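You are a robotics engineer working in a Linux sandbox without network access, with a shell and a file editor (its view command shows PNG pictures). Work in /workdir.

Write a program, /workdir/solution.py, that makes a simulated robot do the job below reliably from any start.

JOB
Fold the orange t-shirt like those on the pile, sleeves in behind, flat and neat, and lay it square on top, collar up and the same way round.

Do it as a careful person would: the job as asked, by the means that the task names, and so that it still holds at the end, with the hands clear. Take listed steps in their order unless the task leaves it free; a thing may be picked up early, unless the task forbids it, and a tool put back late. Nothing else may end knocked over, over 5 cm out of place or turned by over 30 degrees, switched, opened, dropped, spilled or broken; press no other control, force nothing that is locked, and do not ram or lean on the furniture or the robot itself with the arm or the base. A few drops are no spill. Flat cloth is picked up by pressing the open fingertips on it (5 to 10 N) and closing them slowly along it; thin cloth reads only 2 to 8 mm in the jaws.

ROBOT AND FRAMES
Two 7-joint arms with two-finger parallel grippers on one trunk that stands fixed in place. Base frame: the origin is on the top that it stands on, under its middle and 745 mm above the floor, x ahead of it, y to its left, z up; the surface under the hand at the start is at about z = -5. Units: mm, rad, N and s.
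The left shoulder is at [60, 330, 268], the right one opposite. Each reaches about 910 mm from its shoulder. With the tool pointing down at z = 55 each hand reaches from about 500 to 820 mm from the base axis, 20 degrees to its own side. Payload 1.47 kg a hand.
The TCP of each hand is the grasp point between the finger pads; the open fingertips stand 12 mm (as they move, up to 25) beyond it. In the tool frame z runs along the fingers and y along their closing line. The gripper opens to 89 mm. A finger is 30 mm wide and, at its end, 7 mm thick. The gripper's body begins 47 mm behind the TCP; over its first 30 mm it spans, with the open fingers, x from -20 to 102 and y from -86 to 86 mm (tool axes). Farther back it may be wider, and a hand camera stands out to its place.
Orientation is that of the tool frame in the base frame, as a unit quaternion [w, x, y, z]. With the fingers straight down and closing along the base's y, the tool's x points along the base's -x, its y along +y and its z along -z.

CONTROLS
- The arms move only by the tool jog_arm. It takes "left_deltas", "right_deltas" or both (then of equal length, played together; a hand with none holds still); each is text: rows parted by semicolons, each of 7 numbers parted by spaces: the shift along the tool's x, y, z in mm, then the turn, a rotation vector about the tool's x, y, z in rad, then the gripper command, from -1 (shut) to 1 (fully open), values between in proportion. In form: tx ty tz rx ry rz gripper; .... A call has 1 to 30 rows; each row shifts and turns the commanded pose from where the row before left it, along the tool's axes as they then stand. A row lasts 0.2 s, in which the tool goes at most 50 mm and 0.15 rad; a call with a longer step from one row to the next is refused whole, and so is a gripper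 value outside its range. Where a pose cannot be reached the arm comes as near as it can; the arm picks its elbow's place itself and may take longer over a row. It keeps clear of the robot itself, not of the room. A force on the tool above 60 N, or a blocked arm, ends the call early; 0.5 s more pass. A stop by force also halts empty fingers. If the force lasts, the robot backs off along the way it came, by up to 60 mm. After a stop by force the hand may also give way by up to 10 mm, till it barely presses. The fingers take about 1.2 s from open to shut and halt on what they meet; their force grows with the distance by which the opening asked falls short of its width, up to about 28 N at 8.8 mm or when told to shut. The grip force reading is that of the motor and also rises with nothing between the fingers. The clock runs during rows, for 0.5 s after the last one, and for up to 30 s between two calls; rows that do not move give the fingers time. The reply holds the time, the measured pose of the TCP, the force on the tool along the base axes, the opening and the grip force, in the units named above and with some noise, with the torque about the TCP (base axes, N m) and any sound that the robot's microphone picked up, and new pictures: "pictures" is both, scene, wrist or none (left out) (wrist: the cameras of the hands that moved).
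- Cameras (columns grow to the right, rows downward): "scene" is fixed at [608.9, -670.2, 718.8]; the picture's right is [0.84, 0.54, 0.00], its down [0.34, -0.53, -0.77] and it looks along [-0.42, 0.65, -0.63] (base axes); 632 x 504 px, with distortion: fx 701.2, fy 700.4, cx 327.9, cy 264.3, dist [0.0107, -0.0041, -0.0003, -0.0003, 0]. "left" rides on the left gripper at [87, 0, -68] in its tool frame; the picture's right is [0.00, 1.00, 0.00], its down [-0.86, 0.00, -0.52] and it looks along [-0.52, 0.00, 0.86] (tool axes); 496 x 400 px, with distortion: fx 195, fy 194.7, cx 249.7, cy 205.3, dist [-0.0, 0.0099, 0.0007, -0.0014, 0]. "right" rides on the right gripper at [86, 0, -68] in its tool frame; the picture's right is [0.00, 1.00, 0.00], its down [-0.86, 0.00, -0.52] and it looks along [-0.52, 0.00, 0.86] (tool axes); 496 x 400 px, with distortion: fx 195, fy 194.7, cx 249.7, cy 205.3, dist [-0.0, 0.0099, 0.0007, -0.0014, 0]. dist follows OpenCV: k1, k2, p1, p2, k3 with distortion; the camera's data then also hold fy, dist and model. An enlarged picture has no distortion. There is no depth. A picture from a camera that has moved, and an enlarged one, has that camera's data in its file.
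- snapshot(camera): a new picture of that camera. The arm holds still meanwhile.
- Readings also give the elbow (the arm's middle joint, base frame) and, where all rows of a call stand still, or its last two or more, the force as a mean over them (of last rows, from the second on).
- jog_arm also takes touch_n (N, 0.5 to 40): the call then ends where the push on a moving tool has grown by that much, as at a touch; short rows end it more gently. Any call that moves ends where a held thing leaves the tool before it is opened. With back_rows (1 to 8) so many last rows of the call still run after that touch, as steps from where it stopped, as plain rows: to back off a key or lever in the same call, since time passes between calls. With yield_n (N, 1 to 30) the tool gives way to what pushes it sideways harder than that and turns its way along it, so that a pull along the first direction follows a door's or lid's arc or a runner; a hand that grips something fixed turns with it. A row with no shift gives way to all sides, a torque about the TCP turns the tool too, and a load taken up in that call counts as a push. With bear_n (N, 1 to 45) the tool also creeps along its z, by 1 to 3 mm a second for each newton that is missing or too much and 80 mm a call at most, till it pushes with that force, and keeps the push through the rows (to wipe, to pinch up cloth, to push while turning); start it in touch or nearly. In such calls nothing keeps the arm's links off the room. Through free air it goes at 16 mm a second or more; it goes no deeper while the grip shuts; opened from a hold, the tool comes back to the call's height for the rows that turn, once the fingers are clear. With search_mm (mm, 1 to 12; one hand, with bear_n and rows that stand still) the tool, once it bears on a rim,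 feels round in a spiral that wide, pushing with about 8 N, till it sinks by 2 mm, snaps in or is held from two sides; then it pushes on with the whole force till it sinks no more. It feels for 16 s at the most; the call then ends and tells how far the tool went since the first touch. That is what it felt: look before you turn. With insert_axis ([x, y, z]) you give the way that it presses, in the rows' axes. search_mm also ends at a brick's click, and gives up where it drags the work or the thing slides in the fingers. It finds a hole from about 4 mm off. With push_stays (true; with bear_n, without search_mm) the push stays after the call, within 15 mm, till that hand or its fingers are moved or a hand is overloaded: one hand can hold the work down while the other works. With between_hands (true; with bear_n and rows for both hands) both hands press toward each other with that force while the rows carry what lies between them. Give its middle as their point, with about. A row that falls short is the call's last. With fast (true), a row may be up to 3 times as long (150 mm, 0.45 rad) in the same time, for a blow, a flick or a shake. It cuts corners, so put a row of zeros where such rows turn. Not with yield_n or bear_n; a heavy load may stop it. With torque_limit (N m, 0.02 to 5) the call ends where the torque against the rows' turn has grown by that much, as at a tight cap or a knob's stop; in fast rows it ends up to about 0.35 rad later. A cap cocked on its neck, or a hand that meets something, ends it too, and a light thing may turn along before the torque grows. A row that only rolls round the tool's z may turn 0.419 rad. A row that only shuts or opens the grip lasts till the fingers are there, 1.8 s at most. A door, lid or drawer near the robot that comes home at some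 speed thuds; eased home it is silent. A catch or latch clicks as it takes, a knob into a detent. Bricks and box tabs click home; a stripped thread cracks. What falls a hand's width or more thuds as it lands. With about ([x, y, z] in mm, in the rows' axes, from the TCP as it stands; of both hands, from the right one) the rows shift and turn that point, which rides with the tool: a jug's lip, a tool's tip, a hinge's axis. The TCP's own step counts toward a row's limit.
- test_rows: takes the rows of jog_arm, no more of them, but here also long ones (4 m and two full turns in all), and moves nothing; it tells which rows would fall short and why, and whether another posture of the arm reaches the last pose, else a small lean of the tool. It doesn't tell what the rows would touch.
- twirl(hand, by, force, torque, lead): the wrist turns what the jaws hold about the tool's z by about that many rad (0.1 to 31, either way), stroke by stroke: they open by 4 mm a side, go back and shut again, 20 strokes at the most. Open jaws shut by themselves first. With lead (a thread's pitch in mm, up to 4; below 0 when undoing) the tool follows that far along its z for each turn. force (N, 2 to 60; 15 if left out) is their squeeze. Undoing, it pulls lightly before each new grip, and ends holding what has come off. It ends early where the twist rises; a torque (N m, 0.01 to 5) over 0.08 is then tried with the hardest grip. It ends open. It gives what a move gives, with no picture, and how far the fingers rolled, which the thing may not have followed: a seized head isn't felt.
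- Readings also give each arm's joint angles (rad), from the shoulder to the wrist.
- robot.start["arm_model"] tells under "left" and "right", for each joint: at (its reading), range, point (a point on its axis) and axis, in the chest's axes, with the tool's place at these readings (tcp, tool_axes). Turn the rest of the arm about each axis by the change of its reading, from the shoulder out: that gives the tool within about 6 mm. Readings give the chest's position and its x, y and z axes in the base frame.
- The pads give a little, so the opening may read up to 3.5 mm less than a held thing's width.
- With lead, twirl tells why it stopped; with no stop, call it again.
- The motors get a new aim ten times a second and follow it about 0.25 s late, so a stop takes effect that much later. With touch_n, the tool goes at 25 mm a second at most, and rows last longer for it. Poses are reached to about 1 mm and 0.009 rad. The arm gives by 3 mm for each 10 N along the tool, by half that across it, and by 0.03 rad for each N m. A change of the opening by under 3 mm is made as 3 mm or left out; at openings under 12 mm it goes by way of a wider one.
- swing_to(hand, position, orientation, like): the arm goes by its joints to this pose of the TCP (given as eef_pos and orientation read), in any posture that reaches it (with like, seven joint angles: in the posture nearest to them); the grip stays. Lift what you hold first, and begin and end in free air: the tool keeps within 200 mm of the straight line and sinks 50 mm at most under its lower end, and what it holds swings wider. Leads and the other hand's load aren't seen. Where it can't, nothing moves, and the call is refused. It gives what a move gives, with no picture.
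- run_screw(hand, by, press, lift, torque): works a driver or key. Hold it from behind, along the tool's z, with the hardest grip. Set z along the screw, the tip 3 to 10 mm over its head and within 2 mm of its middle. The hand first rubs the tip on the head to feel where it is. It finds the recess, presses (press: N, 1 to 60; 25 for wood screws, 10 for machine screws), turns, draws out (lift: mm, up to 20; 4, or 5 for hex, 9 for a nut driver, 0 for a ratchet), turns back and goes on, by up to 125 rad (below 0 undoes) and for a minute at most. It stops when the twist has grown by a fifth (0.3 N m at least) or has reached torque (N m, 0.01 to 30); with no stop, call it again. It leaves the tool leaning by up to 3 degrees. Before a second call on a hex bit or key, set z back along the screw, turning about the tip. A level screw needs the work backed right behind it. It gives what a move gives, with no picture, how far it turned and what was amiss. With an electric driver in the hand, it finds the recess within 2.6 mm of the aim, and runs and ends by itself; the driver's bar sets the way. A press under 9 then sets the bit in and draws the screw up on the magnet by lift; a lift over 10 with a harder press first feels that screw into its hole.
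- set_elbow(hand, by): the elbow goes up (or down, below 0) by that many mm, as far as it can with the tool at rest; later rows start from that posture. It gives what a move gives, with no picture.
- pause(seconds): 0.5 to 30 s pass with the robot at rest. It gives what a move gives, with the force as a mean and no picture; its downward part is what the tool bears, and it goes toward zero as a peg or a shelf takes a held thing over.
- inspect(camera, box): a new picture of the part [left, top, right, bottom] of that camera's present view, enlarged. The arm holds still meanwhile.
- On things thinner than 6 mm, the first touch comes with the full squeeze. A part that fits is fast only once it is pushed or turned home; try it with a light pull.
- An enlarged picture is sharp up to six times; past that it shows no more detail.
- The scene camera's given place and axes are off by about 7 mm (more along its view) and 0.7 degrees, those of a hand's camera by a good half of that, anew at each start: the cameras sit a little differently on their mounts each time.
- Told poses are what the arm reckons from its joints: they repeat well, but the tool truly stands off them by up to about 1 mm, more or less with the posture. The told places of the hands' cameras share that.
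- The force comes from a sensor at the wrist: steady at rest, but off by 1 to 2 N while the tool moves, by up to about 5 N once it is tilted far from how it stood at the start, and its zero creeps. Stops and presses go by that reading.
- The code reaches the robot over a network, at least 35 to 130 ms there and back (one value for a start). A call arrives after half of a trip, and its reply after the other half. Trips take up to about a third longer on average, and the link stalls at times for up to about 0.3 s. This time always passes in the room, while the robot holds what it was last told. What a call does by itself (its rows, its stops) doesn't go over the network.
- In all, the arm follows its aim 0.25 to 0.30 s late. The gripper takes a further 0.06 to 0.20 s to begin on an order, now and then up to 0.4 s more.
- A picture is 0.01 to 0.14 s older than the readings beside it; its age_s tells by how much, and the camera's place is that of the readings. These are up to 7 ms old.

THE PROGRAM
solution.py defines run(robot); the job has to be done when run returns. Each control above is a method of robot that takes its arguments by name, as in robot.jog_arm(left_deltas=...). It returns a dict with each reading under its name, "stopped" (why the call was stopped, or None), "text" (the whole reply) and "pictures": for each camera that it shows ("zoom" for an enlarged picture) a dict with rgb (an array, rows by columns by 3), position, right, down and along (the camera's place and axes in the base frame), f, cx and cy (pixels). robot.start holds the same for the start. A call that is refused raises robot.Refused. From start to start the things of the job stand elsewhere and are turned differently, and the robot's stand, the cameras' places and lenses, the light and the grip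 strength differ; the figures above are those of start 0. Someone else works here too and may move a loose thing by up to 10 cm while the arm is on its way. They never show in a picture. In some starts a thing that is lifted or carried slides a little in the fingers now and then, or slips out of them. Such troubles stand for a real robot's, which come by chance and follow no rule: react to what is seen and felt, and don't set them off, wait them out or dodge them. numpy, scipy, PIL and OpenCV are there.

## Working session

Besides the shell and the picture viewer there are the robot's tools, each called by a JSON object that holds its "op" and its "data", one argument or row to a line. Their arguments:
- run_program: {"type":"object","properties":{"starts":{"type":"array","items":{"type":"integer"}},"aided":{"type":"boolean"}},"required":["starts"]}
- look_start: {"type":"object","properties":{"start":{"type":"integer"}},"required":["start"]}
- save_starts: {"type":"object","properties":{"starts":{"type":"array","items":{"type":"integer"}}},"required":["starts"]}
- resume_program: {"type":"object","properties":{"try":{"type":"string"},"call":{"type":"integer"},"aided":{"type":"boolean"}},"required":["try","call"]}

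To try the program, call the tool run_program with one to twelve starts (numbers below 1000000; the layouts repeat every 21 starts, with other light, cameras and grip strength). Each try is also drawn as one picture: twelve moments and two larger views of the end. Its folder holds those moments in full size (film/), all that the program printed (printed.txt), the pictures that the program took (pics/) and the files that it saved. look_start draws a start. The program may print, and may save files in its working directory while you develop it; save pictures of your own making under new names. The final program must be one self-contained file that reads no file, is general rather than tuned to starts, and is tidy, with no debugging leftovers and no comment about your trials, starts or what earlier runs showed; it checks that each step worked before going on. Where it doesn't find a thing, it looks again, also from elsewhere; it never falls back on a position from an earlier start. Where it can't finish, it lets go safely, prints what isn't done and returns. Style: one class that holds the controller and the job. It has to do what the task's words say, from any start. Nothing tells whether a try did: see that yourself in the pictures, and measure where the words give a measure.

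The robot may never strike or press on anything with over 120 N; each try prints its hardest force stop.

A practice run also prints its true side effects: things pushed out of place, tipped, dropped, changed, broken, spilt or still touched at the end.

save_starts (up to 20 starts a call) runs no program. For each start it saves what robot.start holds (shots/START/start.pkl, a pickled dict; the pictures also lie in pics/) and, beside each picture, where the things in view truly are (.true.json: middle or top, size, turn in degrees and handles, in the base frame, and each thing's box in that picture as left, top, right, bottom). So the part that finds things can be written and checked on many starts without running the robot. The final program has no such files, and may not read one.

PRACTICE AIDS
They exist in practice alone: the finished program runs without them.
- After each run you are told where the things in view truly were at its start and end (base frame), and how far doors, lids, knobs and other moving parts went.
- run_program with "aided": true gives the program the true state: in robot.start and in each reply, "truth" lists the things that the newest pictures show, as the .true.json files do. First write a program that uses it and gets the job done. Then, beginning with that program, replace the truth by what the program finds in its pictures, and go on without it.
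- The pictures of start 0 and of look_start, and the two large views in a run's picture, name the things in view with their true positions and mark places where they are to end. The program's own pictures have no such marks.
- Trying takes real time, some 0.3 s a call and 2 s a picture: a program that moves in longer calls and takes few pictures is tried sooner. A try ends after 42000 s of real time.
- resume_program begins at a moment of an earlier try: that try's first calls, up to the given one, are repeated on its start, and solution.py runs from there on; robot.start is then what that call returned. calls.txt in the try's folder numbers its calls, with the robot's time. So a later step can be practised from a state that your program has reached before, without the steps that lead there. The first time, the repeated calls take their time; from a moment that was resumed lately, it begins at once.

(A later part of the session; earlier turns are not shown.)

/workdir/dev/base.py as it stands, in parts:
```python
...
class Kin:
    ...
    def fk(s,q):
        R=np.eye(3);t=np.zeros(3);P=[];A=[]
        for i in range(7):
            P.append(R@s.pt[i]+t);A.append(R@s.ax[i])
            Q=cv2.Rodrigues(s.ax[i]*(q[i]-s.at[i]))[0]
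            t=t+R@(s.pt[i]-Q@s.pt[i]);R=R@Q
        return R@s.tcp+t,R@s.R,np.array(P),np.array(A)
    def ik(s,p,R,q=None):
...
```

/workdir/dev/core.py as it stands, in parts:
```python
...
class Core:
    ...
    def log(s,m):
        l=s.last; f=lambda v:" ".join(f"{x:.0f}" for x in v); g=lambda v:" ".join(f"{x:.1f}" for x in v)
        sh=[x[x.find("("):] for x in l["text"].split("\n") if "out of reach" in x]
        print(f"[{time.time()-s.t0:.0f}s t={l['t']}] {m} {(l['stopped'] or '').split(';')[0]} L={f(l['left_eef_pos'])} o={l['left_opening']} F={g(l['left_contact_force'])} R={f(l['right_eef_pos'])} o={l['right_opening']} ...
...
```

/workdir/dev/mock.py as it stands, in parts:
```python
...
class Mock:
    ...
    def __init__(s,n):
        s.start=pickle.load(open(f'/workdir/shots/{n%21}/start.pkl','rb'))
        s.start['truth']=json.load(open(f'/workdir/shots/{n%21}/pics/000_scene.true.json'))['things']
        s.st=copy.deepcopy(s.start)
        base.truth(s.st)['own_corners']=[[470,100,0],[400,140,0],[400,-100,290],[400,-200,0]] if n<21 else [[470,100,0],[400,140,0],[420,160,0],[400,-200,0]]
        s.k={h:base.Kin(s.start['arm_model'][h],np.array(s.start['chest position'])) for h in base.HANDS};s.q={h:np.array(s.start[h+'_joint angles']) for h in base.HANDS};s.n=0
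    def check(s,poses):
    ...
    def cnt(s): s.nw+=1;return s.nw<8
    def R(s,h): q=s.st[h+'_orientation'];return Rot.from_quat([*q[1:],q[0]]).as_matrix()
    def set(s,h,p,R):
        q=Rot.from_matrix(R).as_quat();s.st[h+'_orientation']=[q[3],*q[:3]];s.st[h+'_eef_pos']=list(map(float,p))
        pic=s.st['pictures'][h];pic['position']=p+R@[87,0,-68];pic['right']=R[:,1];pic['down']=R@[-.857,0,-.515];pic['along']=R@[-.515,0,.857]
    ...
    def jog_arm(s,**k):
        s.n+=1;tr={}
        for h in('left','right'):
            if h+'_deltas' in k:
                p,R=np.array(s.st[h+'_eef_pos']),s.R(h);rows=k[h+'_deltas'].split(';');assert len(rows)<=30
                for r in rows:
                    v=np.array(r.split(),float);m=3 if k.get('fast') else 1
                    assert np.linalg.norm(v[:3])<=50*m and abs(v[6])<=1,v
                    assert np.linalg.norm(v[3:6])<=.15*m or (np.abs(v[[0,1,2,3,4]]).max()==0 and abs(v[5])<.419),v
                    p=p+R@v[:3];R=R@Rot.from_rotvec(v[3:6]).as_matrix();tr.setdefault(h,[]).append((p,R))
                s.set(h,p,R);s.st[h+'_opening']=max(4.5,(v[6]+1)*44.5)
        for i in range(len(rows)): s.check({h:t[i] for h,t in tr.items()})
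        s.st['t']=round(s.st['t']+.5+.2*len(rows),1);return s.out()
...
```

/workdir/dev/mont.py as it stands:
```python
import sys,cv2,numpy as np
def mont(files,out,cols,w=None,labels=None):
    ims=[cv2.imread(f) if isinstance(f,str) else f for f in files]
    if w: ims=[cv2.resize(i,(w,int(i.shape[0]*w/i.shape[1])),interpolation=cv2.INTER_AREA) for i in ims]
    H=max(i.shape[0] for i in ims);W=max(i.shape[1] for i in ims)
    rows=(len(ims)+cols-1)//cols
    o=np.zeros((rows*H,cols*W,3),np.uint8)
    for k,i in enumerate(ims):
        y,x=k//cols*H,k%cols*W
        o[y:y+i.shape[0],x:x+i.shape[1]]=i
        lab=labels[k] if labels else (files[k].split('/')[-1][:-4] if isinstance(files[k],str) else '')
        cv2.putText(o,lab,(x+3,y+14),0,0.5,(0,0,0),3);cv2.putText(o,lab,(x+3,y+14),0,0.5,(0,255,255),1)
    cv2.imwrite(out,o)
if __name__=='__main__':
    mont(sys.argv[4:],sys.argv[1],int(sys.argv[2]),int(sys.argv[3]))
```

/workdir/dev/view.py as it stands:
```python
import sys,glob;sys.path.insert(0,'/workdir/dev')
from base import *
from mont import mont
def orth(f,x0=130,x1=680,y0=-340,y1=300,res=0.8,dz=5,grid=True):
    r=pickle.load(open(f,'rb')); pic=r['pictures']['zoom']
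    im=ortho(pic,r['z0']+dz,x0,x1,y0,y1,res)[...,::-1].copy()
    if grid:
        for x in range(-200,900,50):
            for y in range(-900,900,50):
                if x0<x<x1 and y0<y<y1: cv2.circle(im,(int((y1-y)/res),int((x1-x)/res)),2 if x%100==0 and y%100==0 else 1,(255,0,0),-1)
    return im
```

View /tmp/a.png

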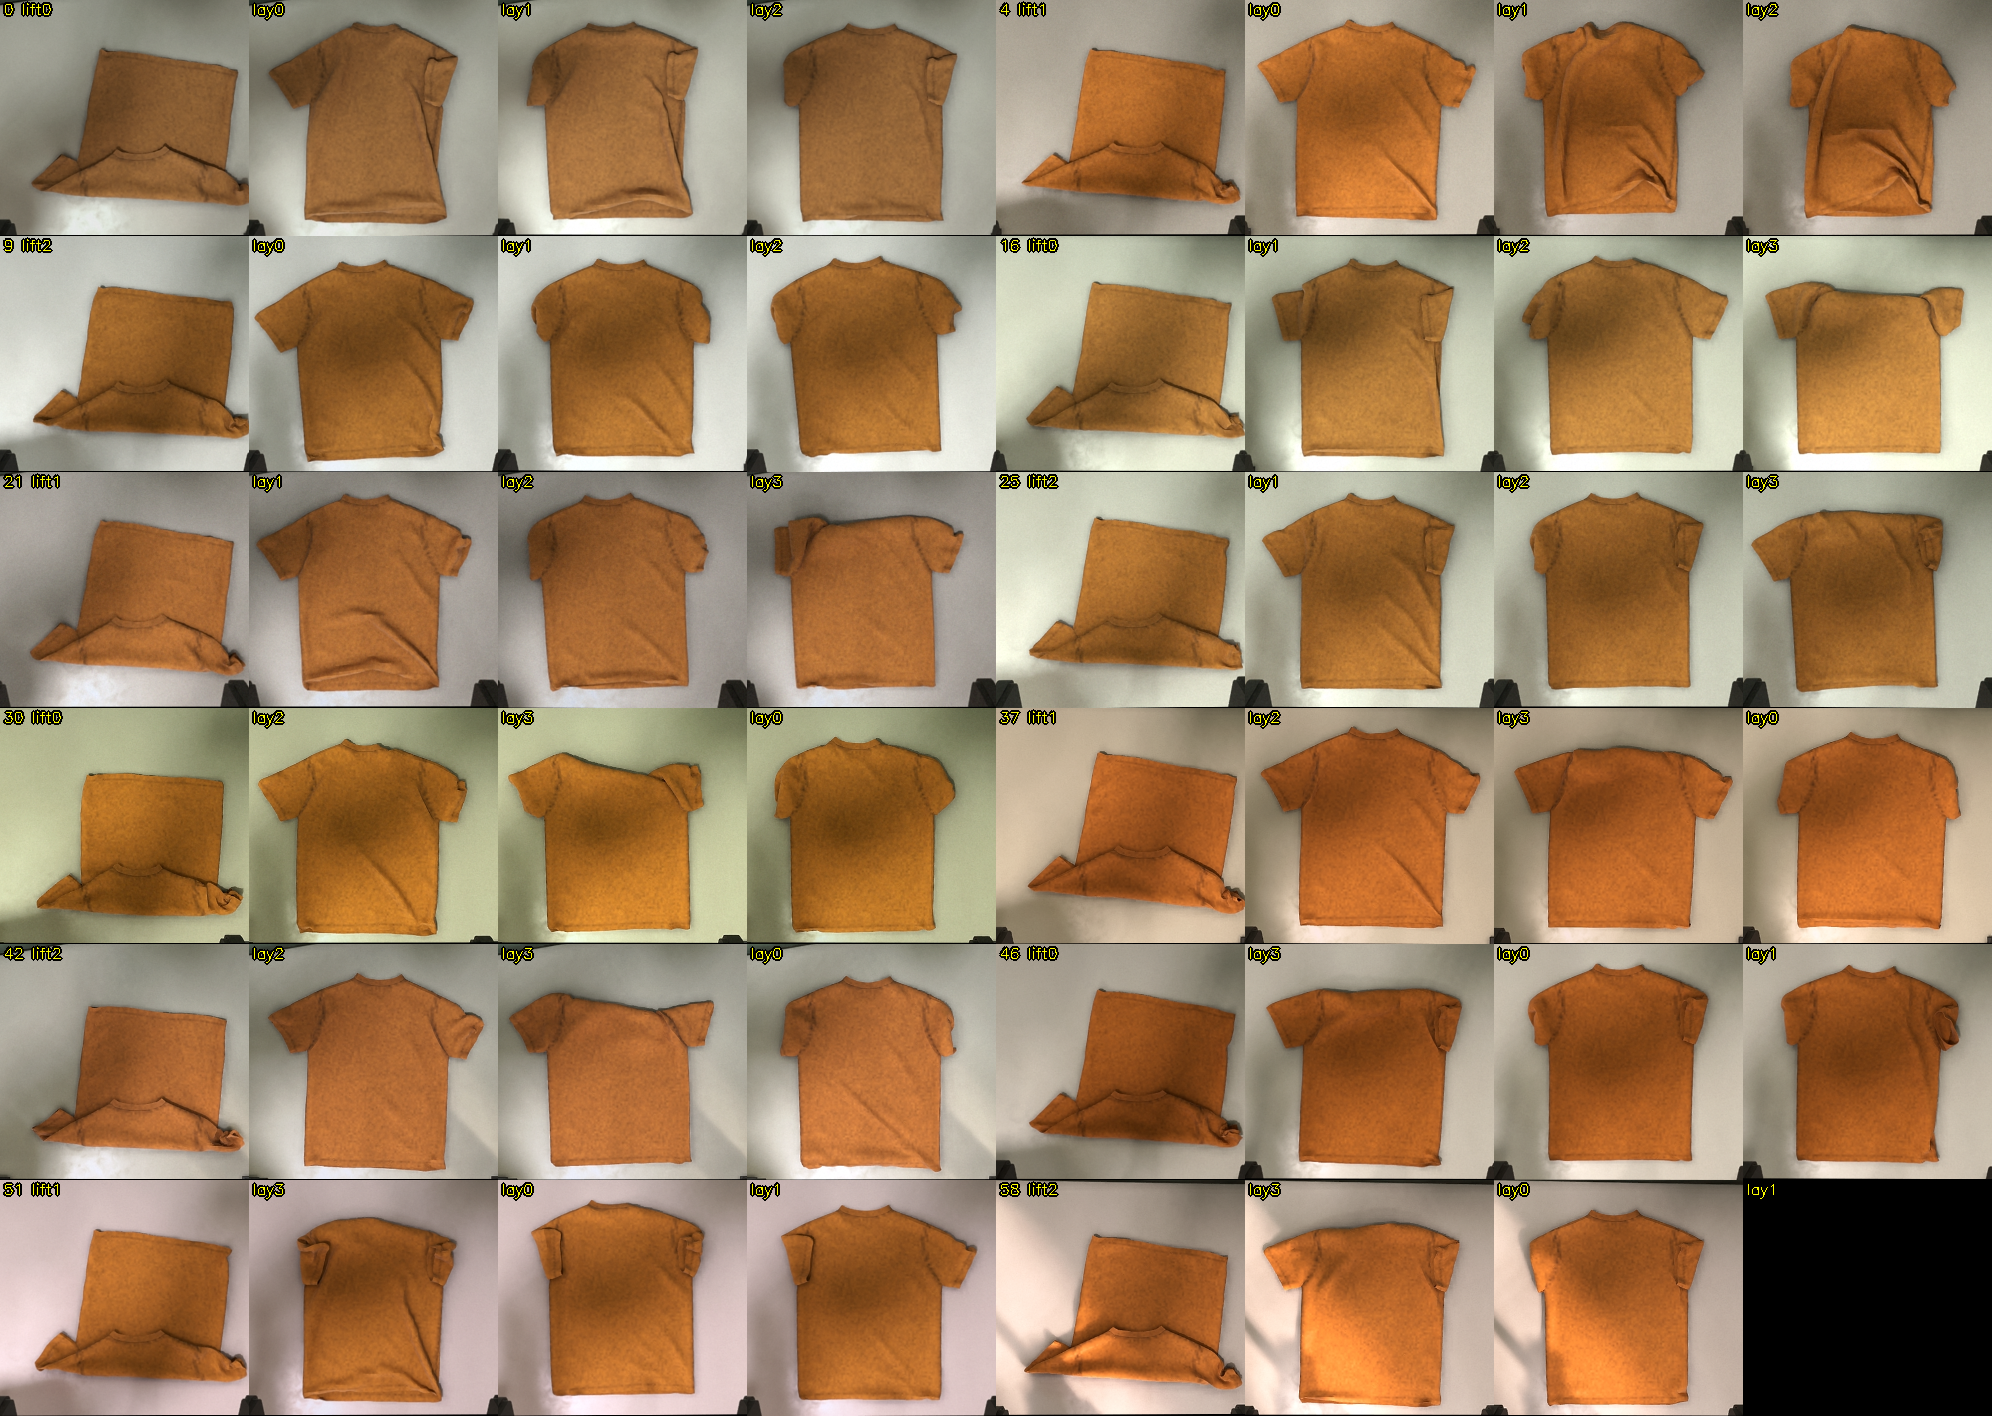

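```bash
cd /workdir; cat > /tmp/v.py <<E
import sys,os;sys.path.insert(0,'dev')
from view import *
S=[4,9,30,37,42,21]
mont([orth(f'runs/019_start{s}/b_flat0.pkl',140,620,-260,270,0.8,dz=3) for s in S],'/tmp/a.png',3,None,[str(s) for s in S])
E
python3 /tmp/v.py; grep -h "hem \|b_flat0" runs/019_start{4,9,30,37,42,21}/log.txt | grep -B1 b_flat0 | cut -c1-170 | grep -v '^--'
```

```text
[695s t=49.9] hem  L=536 45 19 o=2.0 F=-1.1 -0.1 6.2 R=489 -219 19 o=2.3 F=-1.3 0.2 7.2 
[873s t=66.1] b_flat0 own=[[165, -151, 7], [172, 158, 2], [513, 239, -3], [504, -228, 8]] neck=[594, -3, -6] open=0.98 top=11.0  L=333 -2 473 o=88.7 F=0.4 0.2 -0.1 R=330 
[677s t=47.3] hem  L=532 41 26 o=2.4 F=-1.2 0.4 7.0 R=499 -214 26 o=3.2 F=-1.1 0.4 7.0 
[866s t=64.5] b_flat0 own=[[178, -148, 13], [156, 147, 6], [482, 264, 1], [507, -209, 10]] neck=[585, 31, 1] open=0.98 top=19.0  L=332 0 473 o=88.8 F=0.0 -0.3 0.2 R=332 -
[751s t=50.3] hem  L=512 54 25 o=2.0 F=-0.6 -0.1 6.2 R=496 -210 26 o=2.8 F=-1.5 -1.4 8.1 
[954s t=69.5] b_flat0 own=[[162, -145, 11], [169, 152, 4], [500, 243, 13], [500, -198, 12]] neck=[581, 9, 4] open=0.94 top=23.0  L=331 -1 473 o=88.8 F=0.6 0.3 0.0 R=332 -
[688s t=46.5] hem  L=547 38 22 o=2.0 F=0.1 0.0 5.2 R=495 -232 21 o=2.8 F=-1.3 0.9 7.3 
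[917s t=66.5] b_flat0 own=[[166, -158, 2], [171, 158, 4], [514, 238, 4], [505, -229, 4]] neck=[596, -3, -4] open=0.99 top=15.0  L=329 -1 473 o=88.8 F=0.7 -1.4 -0.8 R=329 
[704s t=46.5] hem  L=525 66 22 o=2.0 F=-0.5 -0.1 6.2 R=493 -209 22 o=2.8 F=-2.1 0.1 7.7 
[904s t=63.9] b_flat0 own=[[158, -160, -2], [168, 159, 4], [510, 231, 4], [493, -238, 11]] neck=[589, -9, -3] open=0.98 top=14.0  L=330 -0 473 o=88.8 F=0.3 0.0 -0.1 R=330
[698s t=45.7] hem  L=538 28 23 o=2.9 F=-2.0 0.4 7.2 R=496 -227 22 o=2.4 F=-1.7 0.2 7.6 
[894s t=62.5] b_flat0 own=[[171, -149, 9], [174, 141, 3], [499, 252, 4], [501, -208, 10]] neck=[593, 15, -1] open=0.97 top=24.0  L=330 -2 473 o=88.8 F=-0.2 0.4 0.1 R=329 
```

View /tmp/a.png

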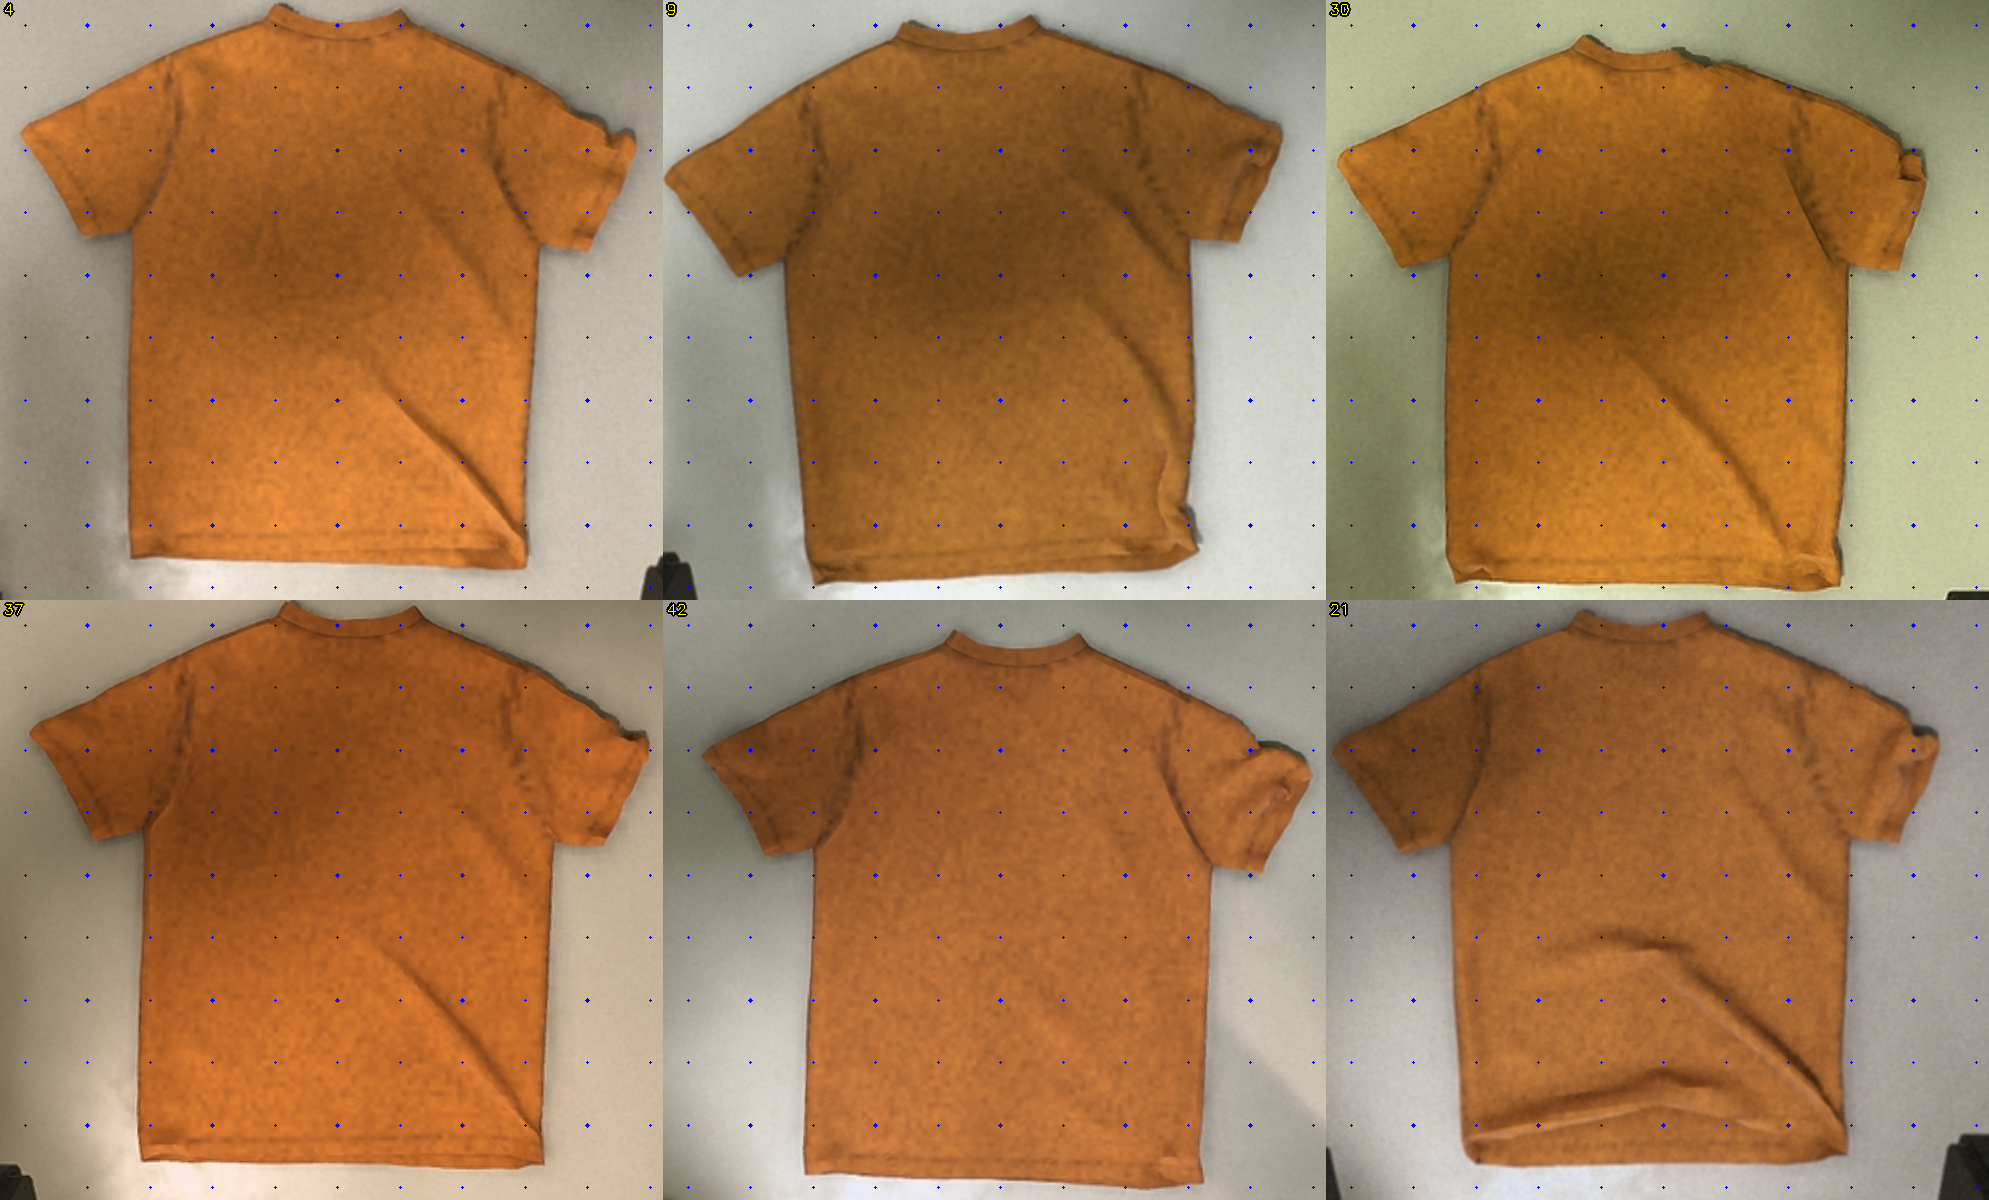

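```bash
mkdir -p /workdir/src; cd /workdir; cat > src/a_head.py <<'E'
"""Fold the orange t-shirt and lay it on the pile of folded shirts.

The shirt is shaken out and laid face down, its sides and sleeves are folded
in, the collar half is folded over the hem half, and the folded shirt is slid
up onto the pile. The hand cameras check every step.

Lengths are in mm and angles in rad. A frame is (x, y, heading) on the table.
A waypoint is (x, y, z, yaw, tilt x, tilt y, opening) of the shut fingertips,
and a track is an array of waypoints.
"""
import itertools

import cv2
import numpy as np
from scipy.optimize import minimize
from scipy.spatial import cKDTree
from scipy.spatial.transform import Rotation

HANDS = ("left", "right")
OTHER = {"left": "right", "right": "left"}
UP = np.array([0.0, 0.0, 1.0])

# The arm: link lengths, and balls (centre from the fingertips in tool axes, radius) around the hand.
TIP, TOOL, WRIST, FOREARM, UPPER_ARM, FOREARM_DIP = 25.0, 272.0, 76.0, 351.0, 298.0, 0.22
CAMERA = np.array([87.0, 0.0, -93.0])
HAND_BALLS = np.array([
    [0, 0, -20, 25], [0, 42, -80, 38], [0, -42, -80, 38], [0, 22, -128, 41], [0, -22, -128, 41],
    [85, 0, -97, 26], [55, 0, -130, 22], [0, 0, -185, 44], [0, 0, -235, 47], [0, 0, -285, 50]], float)

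# Half of the flat shirt's outline, from the middle of its hem: toward the collar, and to the side.
HALF_SHIRT = np.array([[0, 159], [260, 162], [256, 202], [341, 247], [399, 130], [424, 60], [438, 52],
                       [424, 22]], float)
SHIRT = np.vstack([HALF_SHIRT, HALF_SHIRT[::-1] * [1, -1]])
HEM, SLEEVE, LENGTH = HALF_SHIRT[0, 1], HALF_SHIRT[3], HALF_SHIRT[6, 0]


def norm(v):
    return np.linalg.norm(v, axis=-1)


def unit(v):
    return v / np.maximum(norm(v), 1e-9)[..., None]


def dot(a, b):
    return np.sum(a * b, axis=-1)


def heading(v):
    return np.arctan2(v[..., 1], v[..., 0])


def toward(angle):
    return np.stack([np.cos(angle), np.sin(angle)], -1)


def wrap(angle, about=0.0, period=2 * np.pi):
    return (angle - about + period / 2) % period - period / 2 + about


def to_base(frame, points):
    """Points given in a frame, in the base's axes."""
    return frame[:2] + np.asarray(points, float) @ toward(frame[2] + np.array([0, np.pi / 2]))


def to_frame(frame, points):
    """Points given in the base's axes, in a frame."""
    return (points - frame[:2]) @ toward(frame[2] + np.array([0, np.pi / 2])).T


def along_outline(corners, spacing):
    """Evenly spaced points on a closed outline."""
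    loop = np.vstack([corners, corners[:1]]).astype(float)
    run_up = np.r_[0, np.cumsum(norm(np.diff(loop, axis=0)))]
    at = np.arange(0, run_up[-1], spacing)
    return np.stack([np.interp(at, run_up, column) for column in loop.T], -1)


def outside_box(points, half):
    """How far points lie outside a box about the origin; below zero inside it."""
    over = np.abs(points) - half
    return norm(np.maximum(over, 0)) + np.minimum(over.max(-1), 0)


def subdivide(track, parts):
    """The track with each leg cut into equal parts."""
    at = np.linspace(0, len(track) - 1, (len(track) - 1) * parts + 1)
    return np.stack([np.interp(at, np.arange(len(track)), column) for column in np.transpose(track)], -1)


def tool_axes(track):
    """The tool's axes, as columns, at each waypoint: straight down at its yaw, then tilted."""
    tilt = Rotation.from_rotvec(np.c_[track[:, 5], -track[:, 4], np.zeros(len(track))])
    down = Rotation.from_rotvec(np.pi * np.c_[toward(track[:, 3] / 2), np.zeros(len(track))])
    return (tilt * down).as_matrix()


def project(picture, points):
    """The pixels at which points of the base frame show in a picture."""
    rays = np.asarray(points, float) - picture["position"]
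    depth = rays @ picture["along"]
    x, y = (rays @ picture[axis] / np.maximum(depth, 1) for axis in ("right", "down"))
    k1, k2, p1, p2, k3 = picture.get("dist", [0] * 5)
    r = np.minimum(x * x + y * y, 4)
    gain = 1 + r * (k1 + r * (k2 + r * k3))
    column = picture["f"] * (x * gain + 2 * p1 * x * y + p2 * (r + 2 * x * x)) + picture["cx"]
    row = picture.get("fy", picture["f"]) * (y * gain + p1 * (r + 2 * y * y) + 2 * p2 * x * y) + picture["cy"]
    return np.stack([np.where((depth > 1) & (r < 4), column, -1e4), np.clip(row, -1e4, 1e4)], -1)


class ShirtFolder:
    """The controller of both arms and the steps of the job. A step that fails raises RuntimeError."""

    def __init__(self, robot):
        self.robot = robot
        self.reading = robot.start
        chest = np.array(robot.start["chest position"])
        self.shoulder = {hand: chest + robot.start["arm_model"][hand]["point"][1] for hand in HANDS}
        self.table_z = -5.0
        self.edges = np.zeros((0, 3))
        self.walls = np.zeros((0, 3))
        self.state = {hand: self.read_state(hand) for hand in HANDS}

E
cat > src/b_arm.py <<'E'
    # ---------------------------------------------------------------- the arms' geometry

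    def way(self, place, height, yaw, tilt=(0, 0), opening=0.0):
        """A waypoint at a height over the table."""
        return np.array([place[0], place[1], self.table_z + height, yaw, tilt[0], tilt[1], opening])

    def azimuth(self, hand, place):
        return heading(place[..., :2] - self.shoulder[hand][:2])

    def links(self, hand, tips, fingers):
        """Elbow, wrist and forearm axis with the elbow up, and by how much the pose strains the arm."""
        shoulder = self.shoulder[hand]
        flange = tips - TOOL * fingers
        out = unit((flange - shoulder) * [1, 1, 0])
        forearm = out
        for _ in range(3):
            wrist = flange - WRIST * unit(forearm - fingers * dot(forearm, fingers)[..., None] + 0.05 * out)
            span = norm(wrist - shoulder)
            line = unit(wrist - shoulder)
            foot = (UPPER_ARM ** 2 - FOREARM ** 2 + span ** 2) / (2 * span)
            rise = np.sqrt(np.maximum(UPPER_ARM ** 2 - foot ** 2, 0))
            above = unit(UP - line * line[..., 2:])
            elbow = shoulder + line * foot[..., None] + above * rise[..., None]
            dip = (np.arctan2(rise, span - foot) + FOREARM_DIP)[..., None]
            forearm = line * np.cos(dip) - above * np.sin(dip)
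        bend = dot(fingers, -line * np.sin(dip) - above * np.cos(dip))
        strain = np.max([200 - span, span - 628, 115 - dot(wrist - shoulder, out), 150 * (0.2 - bend)], axis=0)
        return elbow, wrist, forearm, strain

    def lean(self, hand, track, steps=31):
        """The track with the tool leant toward or away from the shoulder as far as reaching it takes."""
        extra = np.linspace(-1, 1, steps)
        extra = 1.5 * extra * np.abs(extra)
        tilts = track[:, None, 4:6] + extra[:, None] * toward(self.azimuth(hand, track))[:, None]
        angle = norm(tilts)[..., None]
        fingers = np.concatenate([unit(tilts) * np.sin(angle), -np.cos(angle)], -1)
        strain = self.links(hand, track[:, None, :3], fingers)[3]
        best = np.argmin(np.maximum(strain, 0) + np.abs(extra), axis=1)
        return np.c_[track[:, :4], tilts[np.arange(len(track)), best], track[:, 6]]

    def body(self, hand, track):
        """Balls around the arm along a leant track, and the arm's least room to limits, walls and stands."""
        axes = tool_axes(track)
        fingers = axes[:, :, 2]
        elbow, wrist, forearm, strain = self.links(hand, track[:, :3], fingers)
        shoulder = self.shoulder[hand]
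        arm = [wrist, wrist - 80 * forearm, wrist - 160 * forearm, wrist - 250 * forearm, elbow,
               (2 * elbow + shoulder) / 3, (elbow + 2 * shoulder) / 3]
        centres = np.concatenate([track[:, None, :3] + HAND_BALLS[:, :3] @ axes.transpose(0, 2, 1),
                                  np.stack(arm, 1)], 1)
        radii = np.r_[HAND_BALLS[:, 3], 62, 60, 52, 60, 80, 70, 70]
        offset = track[:, :3] - TOOL * fingers - wrist
        roll = wrap(np.arctan2(dot(offset, axes[:, :, 1]), dot(offset, axes[:, :, 0])),
                    track[:, 3] - self.azimuth(hand, track))
        room = [200 * (2.8 - np.abs(roll).max()), 99 - 20 * max(strain.max(), 0)]
        room += [(wall[2] - centres[..., :2] @ wall[:2] - radii).min() for wall in self.walls]
        for stand, top, radius, count in ((shoulder, shoulder[2], 75, len(HAND_BALLS)),
                                          (self.shoulder[OTHER[hand]], shoulder[2], 85, None),
                                          (np.zeros(3), 70, 60, None), (np.zeros(3), 700, 25, None)):
            over = np.maximum(centres[:, :count, 2] - top, 0)
            room.append((np.hypot(norm(centres[:, :count, :2] - stand[:2]), over) - radius - radii[:count]).min())
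        return centres, radii, min(room)

    @staticmethod
    def room_between(first, second):
        """The least room that two arms, as body gives them, have to each other and to all else."""
        gaps = norm(first[0][:, :, None] - second[0][:, None]) - first[1][:, None] - second[1]
        return min(gaps.min(), first[2], second[2])

    def room(self, tracks, parts=6):
        """The least room along tracks that are played together; a hand without one holds still."""
        return self.room_between(*[
            self.body(hand, self.lean(hand, subdivide(tracks.get(hand, [self.state[hand]]), parts)))
            for hand in HANDS])

    # ---------------------------------------------------------------- moving

    def read_pose(self, hand):
        w, x, y, z = self.reading[hand + "_orientation"]
        return np.array(self.reading[hand + "_eef_pos"], float), Rotation.from_quat([x, y, z, w]).as_matrix()

    def read_state(self, hand):
        """The waypoint at which the hand stands, its yaw unwound as the last joint is."""
        position, axes = self.read_pose(hand)
        tilt = unit(axes[:2, 2]) * np.arccos(np.clip(-axes[2, 2], -1, 1))
        yaw = heading(Rotation.from_rotvec([-tilt[1], tilt[0], 0]).apply(axes[:, 0]))
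        roll = np.sign(self.shoulder[hand][1]) * self.reading[hand + "_joint angles"][6]
        opening = self.reading[hand + "_opening"]
        return np.r_[position + TIP * axes[:, 2], wrap(yaw, self.azimuth(hand, position) + roll), tilt,
                     opening if opening > 18 else 0]

    def rows(self, tracks, step, turn):
        """Cuts tracks into rows of equal duration: the TCP's place, its axes and the opening at each."""
        parts = 10
        dense = {hand: self.lean(hand, subdivide([self.state[hand], *track], parts), 121)
                 for hand, track in tracks.items()}
        cost = 1e-6
        for path in dense.values():
            turns = Rotation.from_matrix(tool_axes(path))
            cost = np.maximum(cost, norm(np.diff(path[:, :3], axis=0)) / step)
            cost = np.maximum(cost, (turns[:-1].inv() * turns[1:]).magnitude() / turn)
        clock = np.r_[0, np.cumsum(cost)]
        legs = [np.linspace(a, b, int(np.ceil(b - a)) + 1)[1:] for a, b in zip(clock[::parts], clock[parts::parts])]
        rows = {}
        for hand, path in dense.items():
            path = np.stack([np.interp(np.concatenate(legs), clock, column) for column in path.T], -1)
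            axes = tool_axes(path)
            openings = np.repeat([way[6] for way in tracks[hand]], [len(leg) for leg in legs])
            rows[hand] = list(zip(path[:, :3] - TIP * axes[:, :, 2], axes, openings))
        return rows

    def deltas(self, hand, rows):
        """Rows as the text that jog_arm takes."""
        position, axes = self.read_pose(hand)
        lines = []
        for next_position, next_axes, opening in rows:
            values = [*(next_position - position) @ axes, *Rotation.from_matrix(axes.T @ next_axes).as_rotvec(),
                      min(opening / 44.5 - 1, 1)]
            lines.append(" ".join(f"{value:.4f}" for value in values))
            position, axes = next_position, next_axes
        return ";".join(lines)

    def move(self, tracks, step=42.0, turn=0.125, **options):
        """Plays the hands' tracks together from where they stand."""
        rows = self.rows(tracks, step, turn)
        for first in range(0, len(next(iter(rows.values()))), 30):
            try:
                self.reading = self.robot.jog_arm(
                    **{hand + "_deltas": self.deltas(hand, rows[hand][first:first + 30]) for hand in rows}, **options)
                trouble = self.reading["stopped"] or ("out of reach" in self.reading["text"] and "a move fell short")
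            except self.robot.Refused as refusal:
                trouble = str(refusal)
            if trouble:
                self.state = {hand: self.read_state(hand) for hand in HANDS}
                raise RuntimeError(trouble)
        for hand, track in tracks.items():
            self.state[hand] = np.array(track[-1])
            if "bear_n" in options:
                self.state[hand][:3] = self.read_state(hand)[:3]

E
cat > /tmp/t.py <<'E'
import pickle,os,sys,time
def run(robot):
    s=ShirtFolder(robot); out=[robot.start]
    y0={h:s.state[h][3] for h in HANDS}
    for f in (1,.5,0,-.4):
        s.move({h:[s.way(s.state[h],450,y0[h]*f,opening=89)] for h in HANDS},pictures="wrist"); out.append(s.reading)
    pickle.dump(out,open('survey.pkl','wb'))
E
cat src/a_head.py src/b_arm.py /tmp/t.py > solution.py; python3 dev/mock.py $(seq 0 19)
cat > /tmp/chk.py <<'E'
import sys;sys.path.insert(0,'dev');sys.path.insert(0,'.')
from mock import Mock; from solution import *
m=Mock(0); s=ShirtFolder(m); rng=np.random.default_rng(0)
E=[]
for i in range(300):
    h=HANDS[i%2]; t=s.lean(h,np.array([[rng.uniform(150,600),rng.uniform(-300,300),rng.uniform(0,450),rng.uniform(-1,1),*rng.uniform(-.5,.5,2),0]]))
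    R=tool_axes(t)[0]; q,e=m.k[h].ik(t[0,:3]-25*R[:,2],R); P=m.k[h].fk(q)[2]
    el,w,f,st=s.links(h,t[:,:3],R[None,:,2]); E.append([e,norm(el[0]-P[3]),norm(w[0]-P[5]),st[0],abs(q[4]),-q[5]])
print(np.percentile(E,[50,90,100],axis=0).round(2))
E
python3 /tmp/chk.py
```

```text
0 ok 10.4
1 ok 10.2
2 ok 10.4
3 ok 10.2
4 ok 10.4
call 1 left unreachable [441. 327. 402.] [-0.54 -0.33  0.43  1.84  0.14  1.6   3.  ]
call 1 right unreachable [ 434. -330.  436.] [ 0.51 -0.32 -0.39  1.73 -0.12  1.7  -3.  ]
call 1 left unreachable [441. 327. 470.] [-0.33 -0.22  0.28  1.56  0.06  1.8   3.  ]
call 1 right unreachable [ 434. -330.  470.] [ 0.4  -0.26 -0.32  1.59 -0.08  1.8  -3.  ]
5 ok 10.4
6 ok 10.4
7 ok 10.4
call 1 left unreachable [489. 338. 391.] [ 0.82 -0.21 -0.73  1.73 -0.14  1.57 -3.  ]
call 2 left unreachable [489. 338. 470.] [ 0.38 -0.06 -0.37  1.4  -0.02  1.8  -3.  ]
8 ok 10.2
9 ok 10.6
10 ok 10.2
call 1 left unreachable [417. 334. 470.] [ 0.42 -0.32 -0.32  1.64 -0.1   1.81 -3.  ]
11 ok 10.2
12 ok 10.4
13 ok 10.4
14 ok 10.2
15 ok 10.6
16 ok 10.4
17 ok 10.4
18 ok 10.2
19 ok 10.6
[[  0.     0.48   1.13 -50.92   0.26  -1.31]
 [  0.     2.21   3.45  -4.92   0.53  -0.61]
 [  0.     6.89  11.34  -0.07   0.88  -0.19]]
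```

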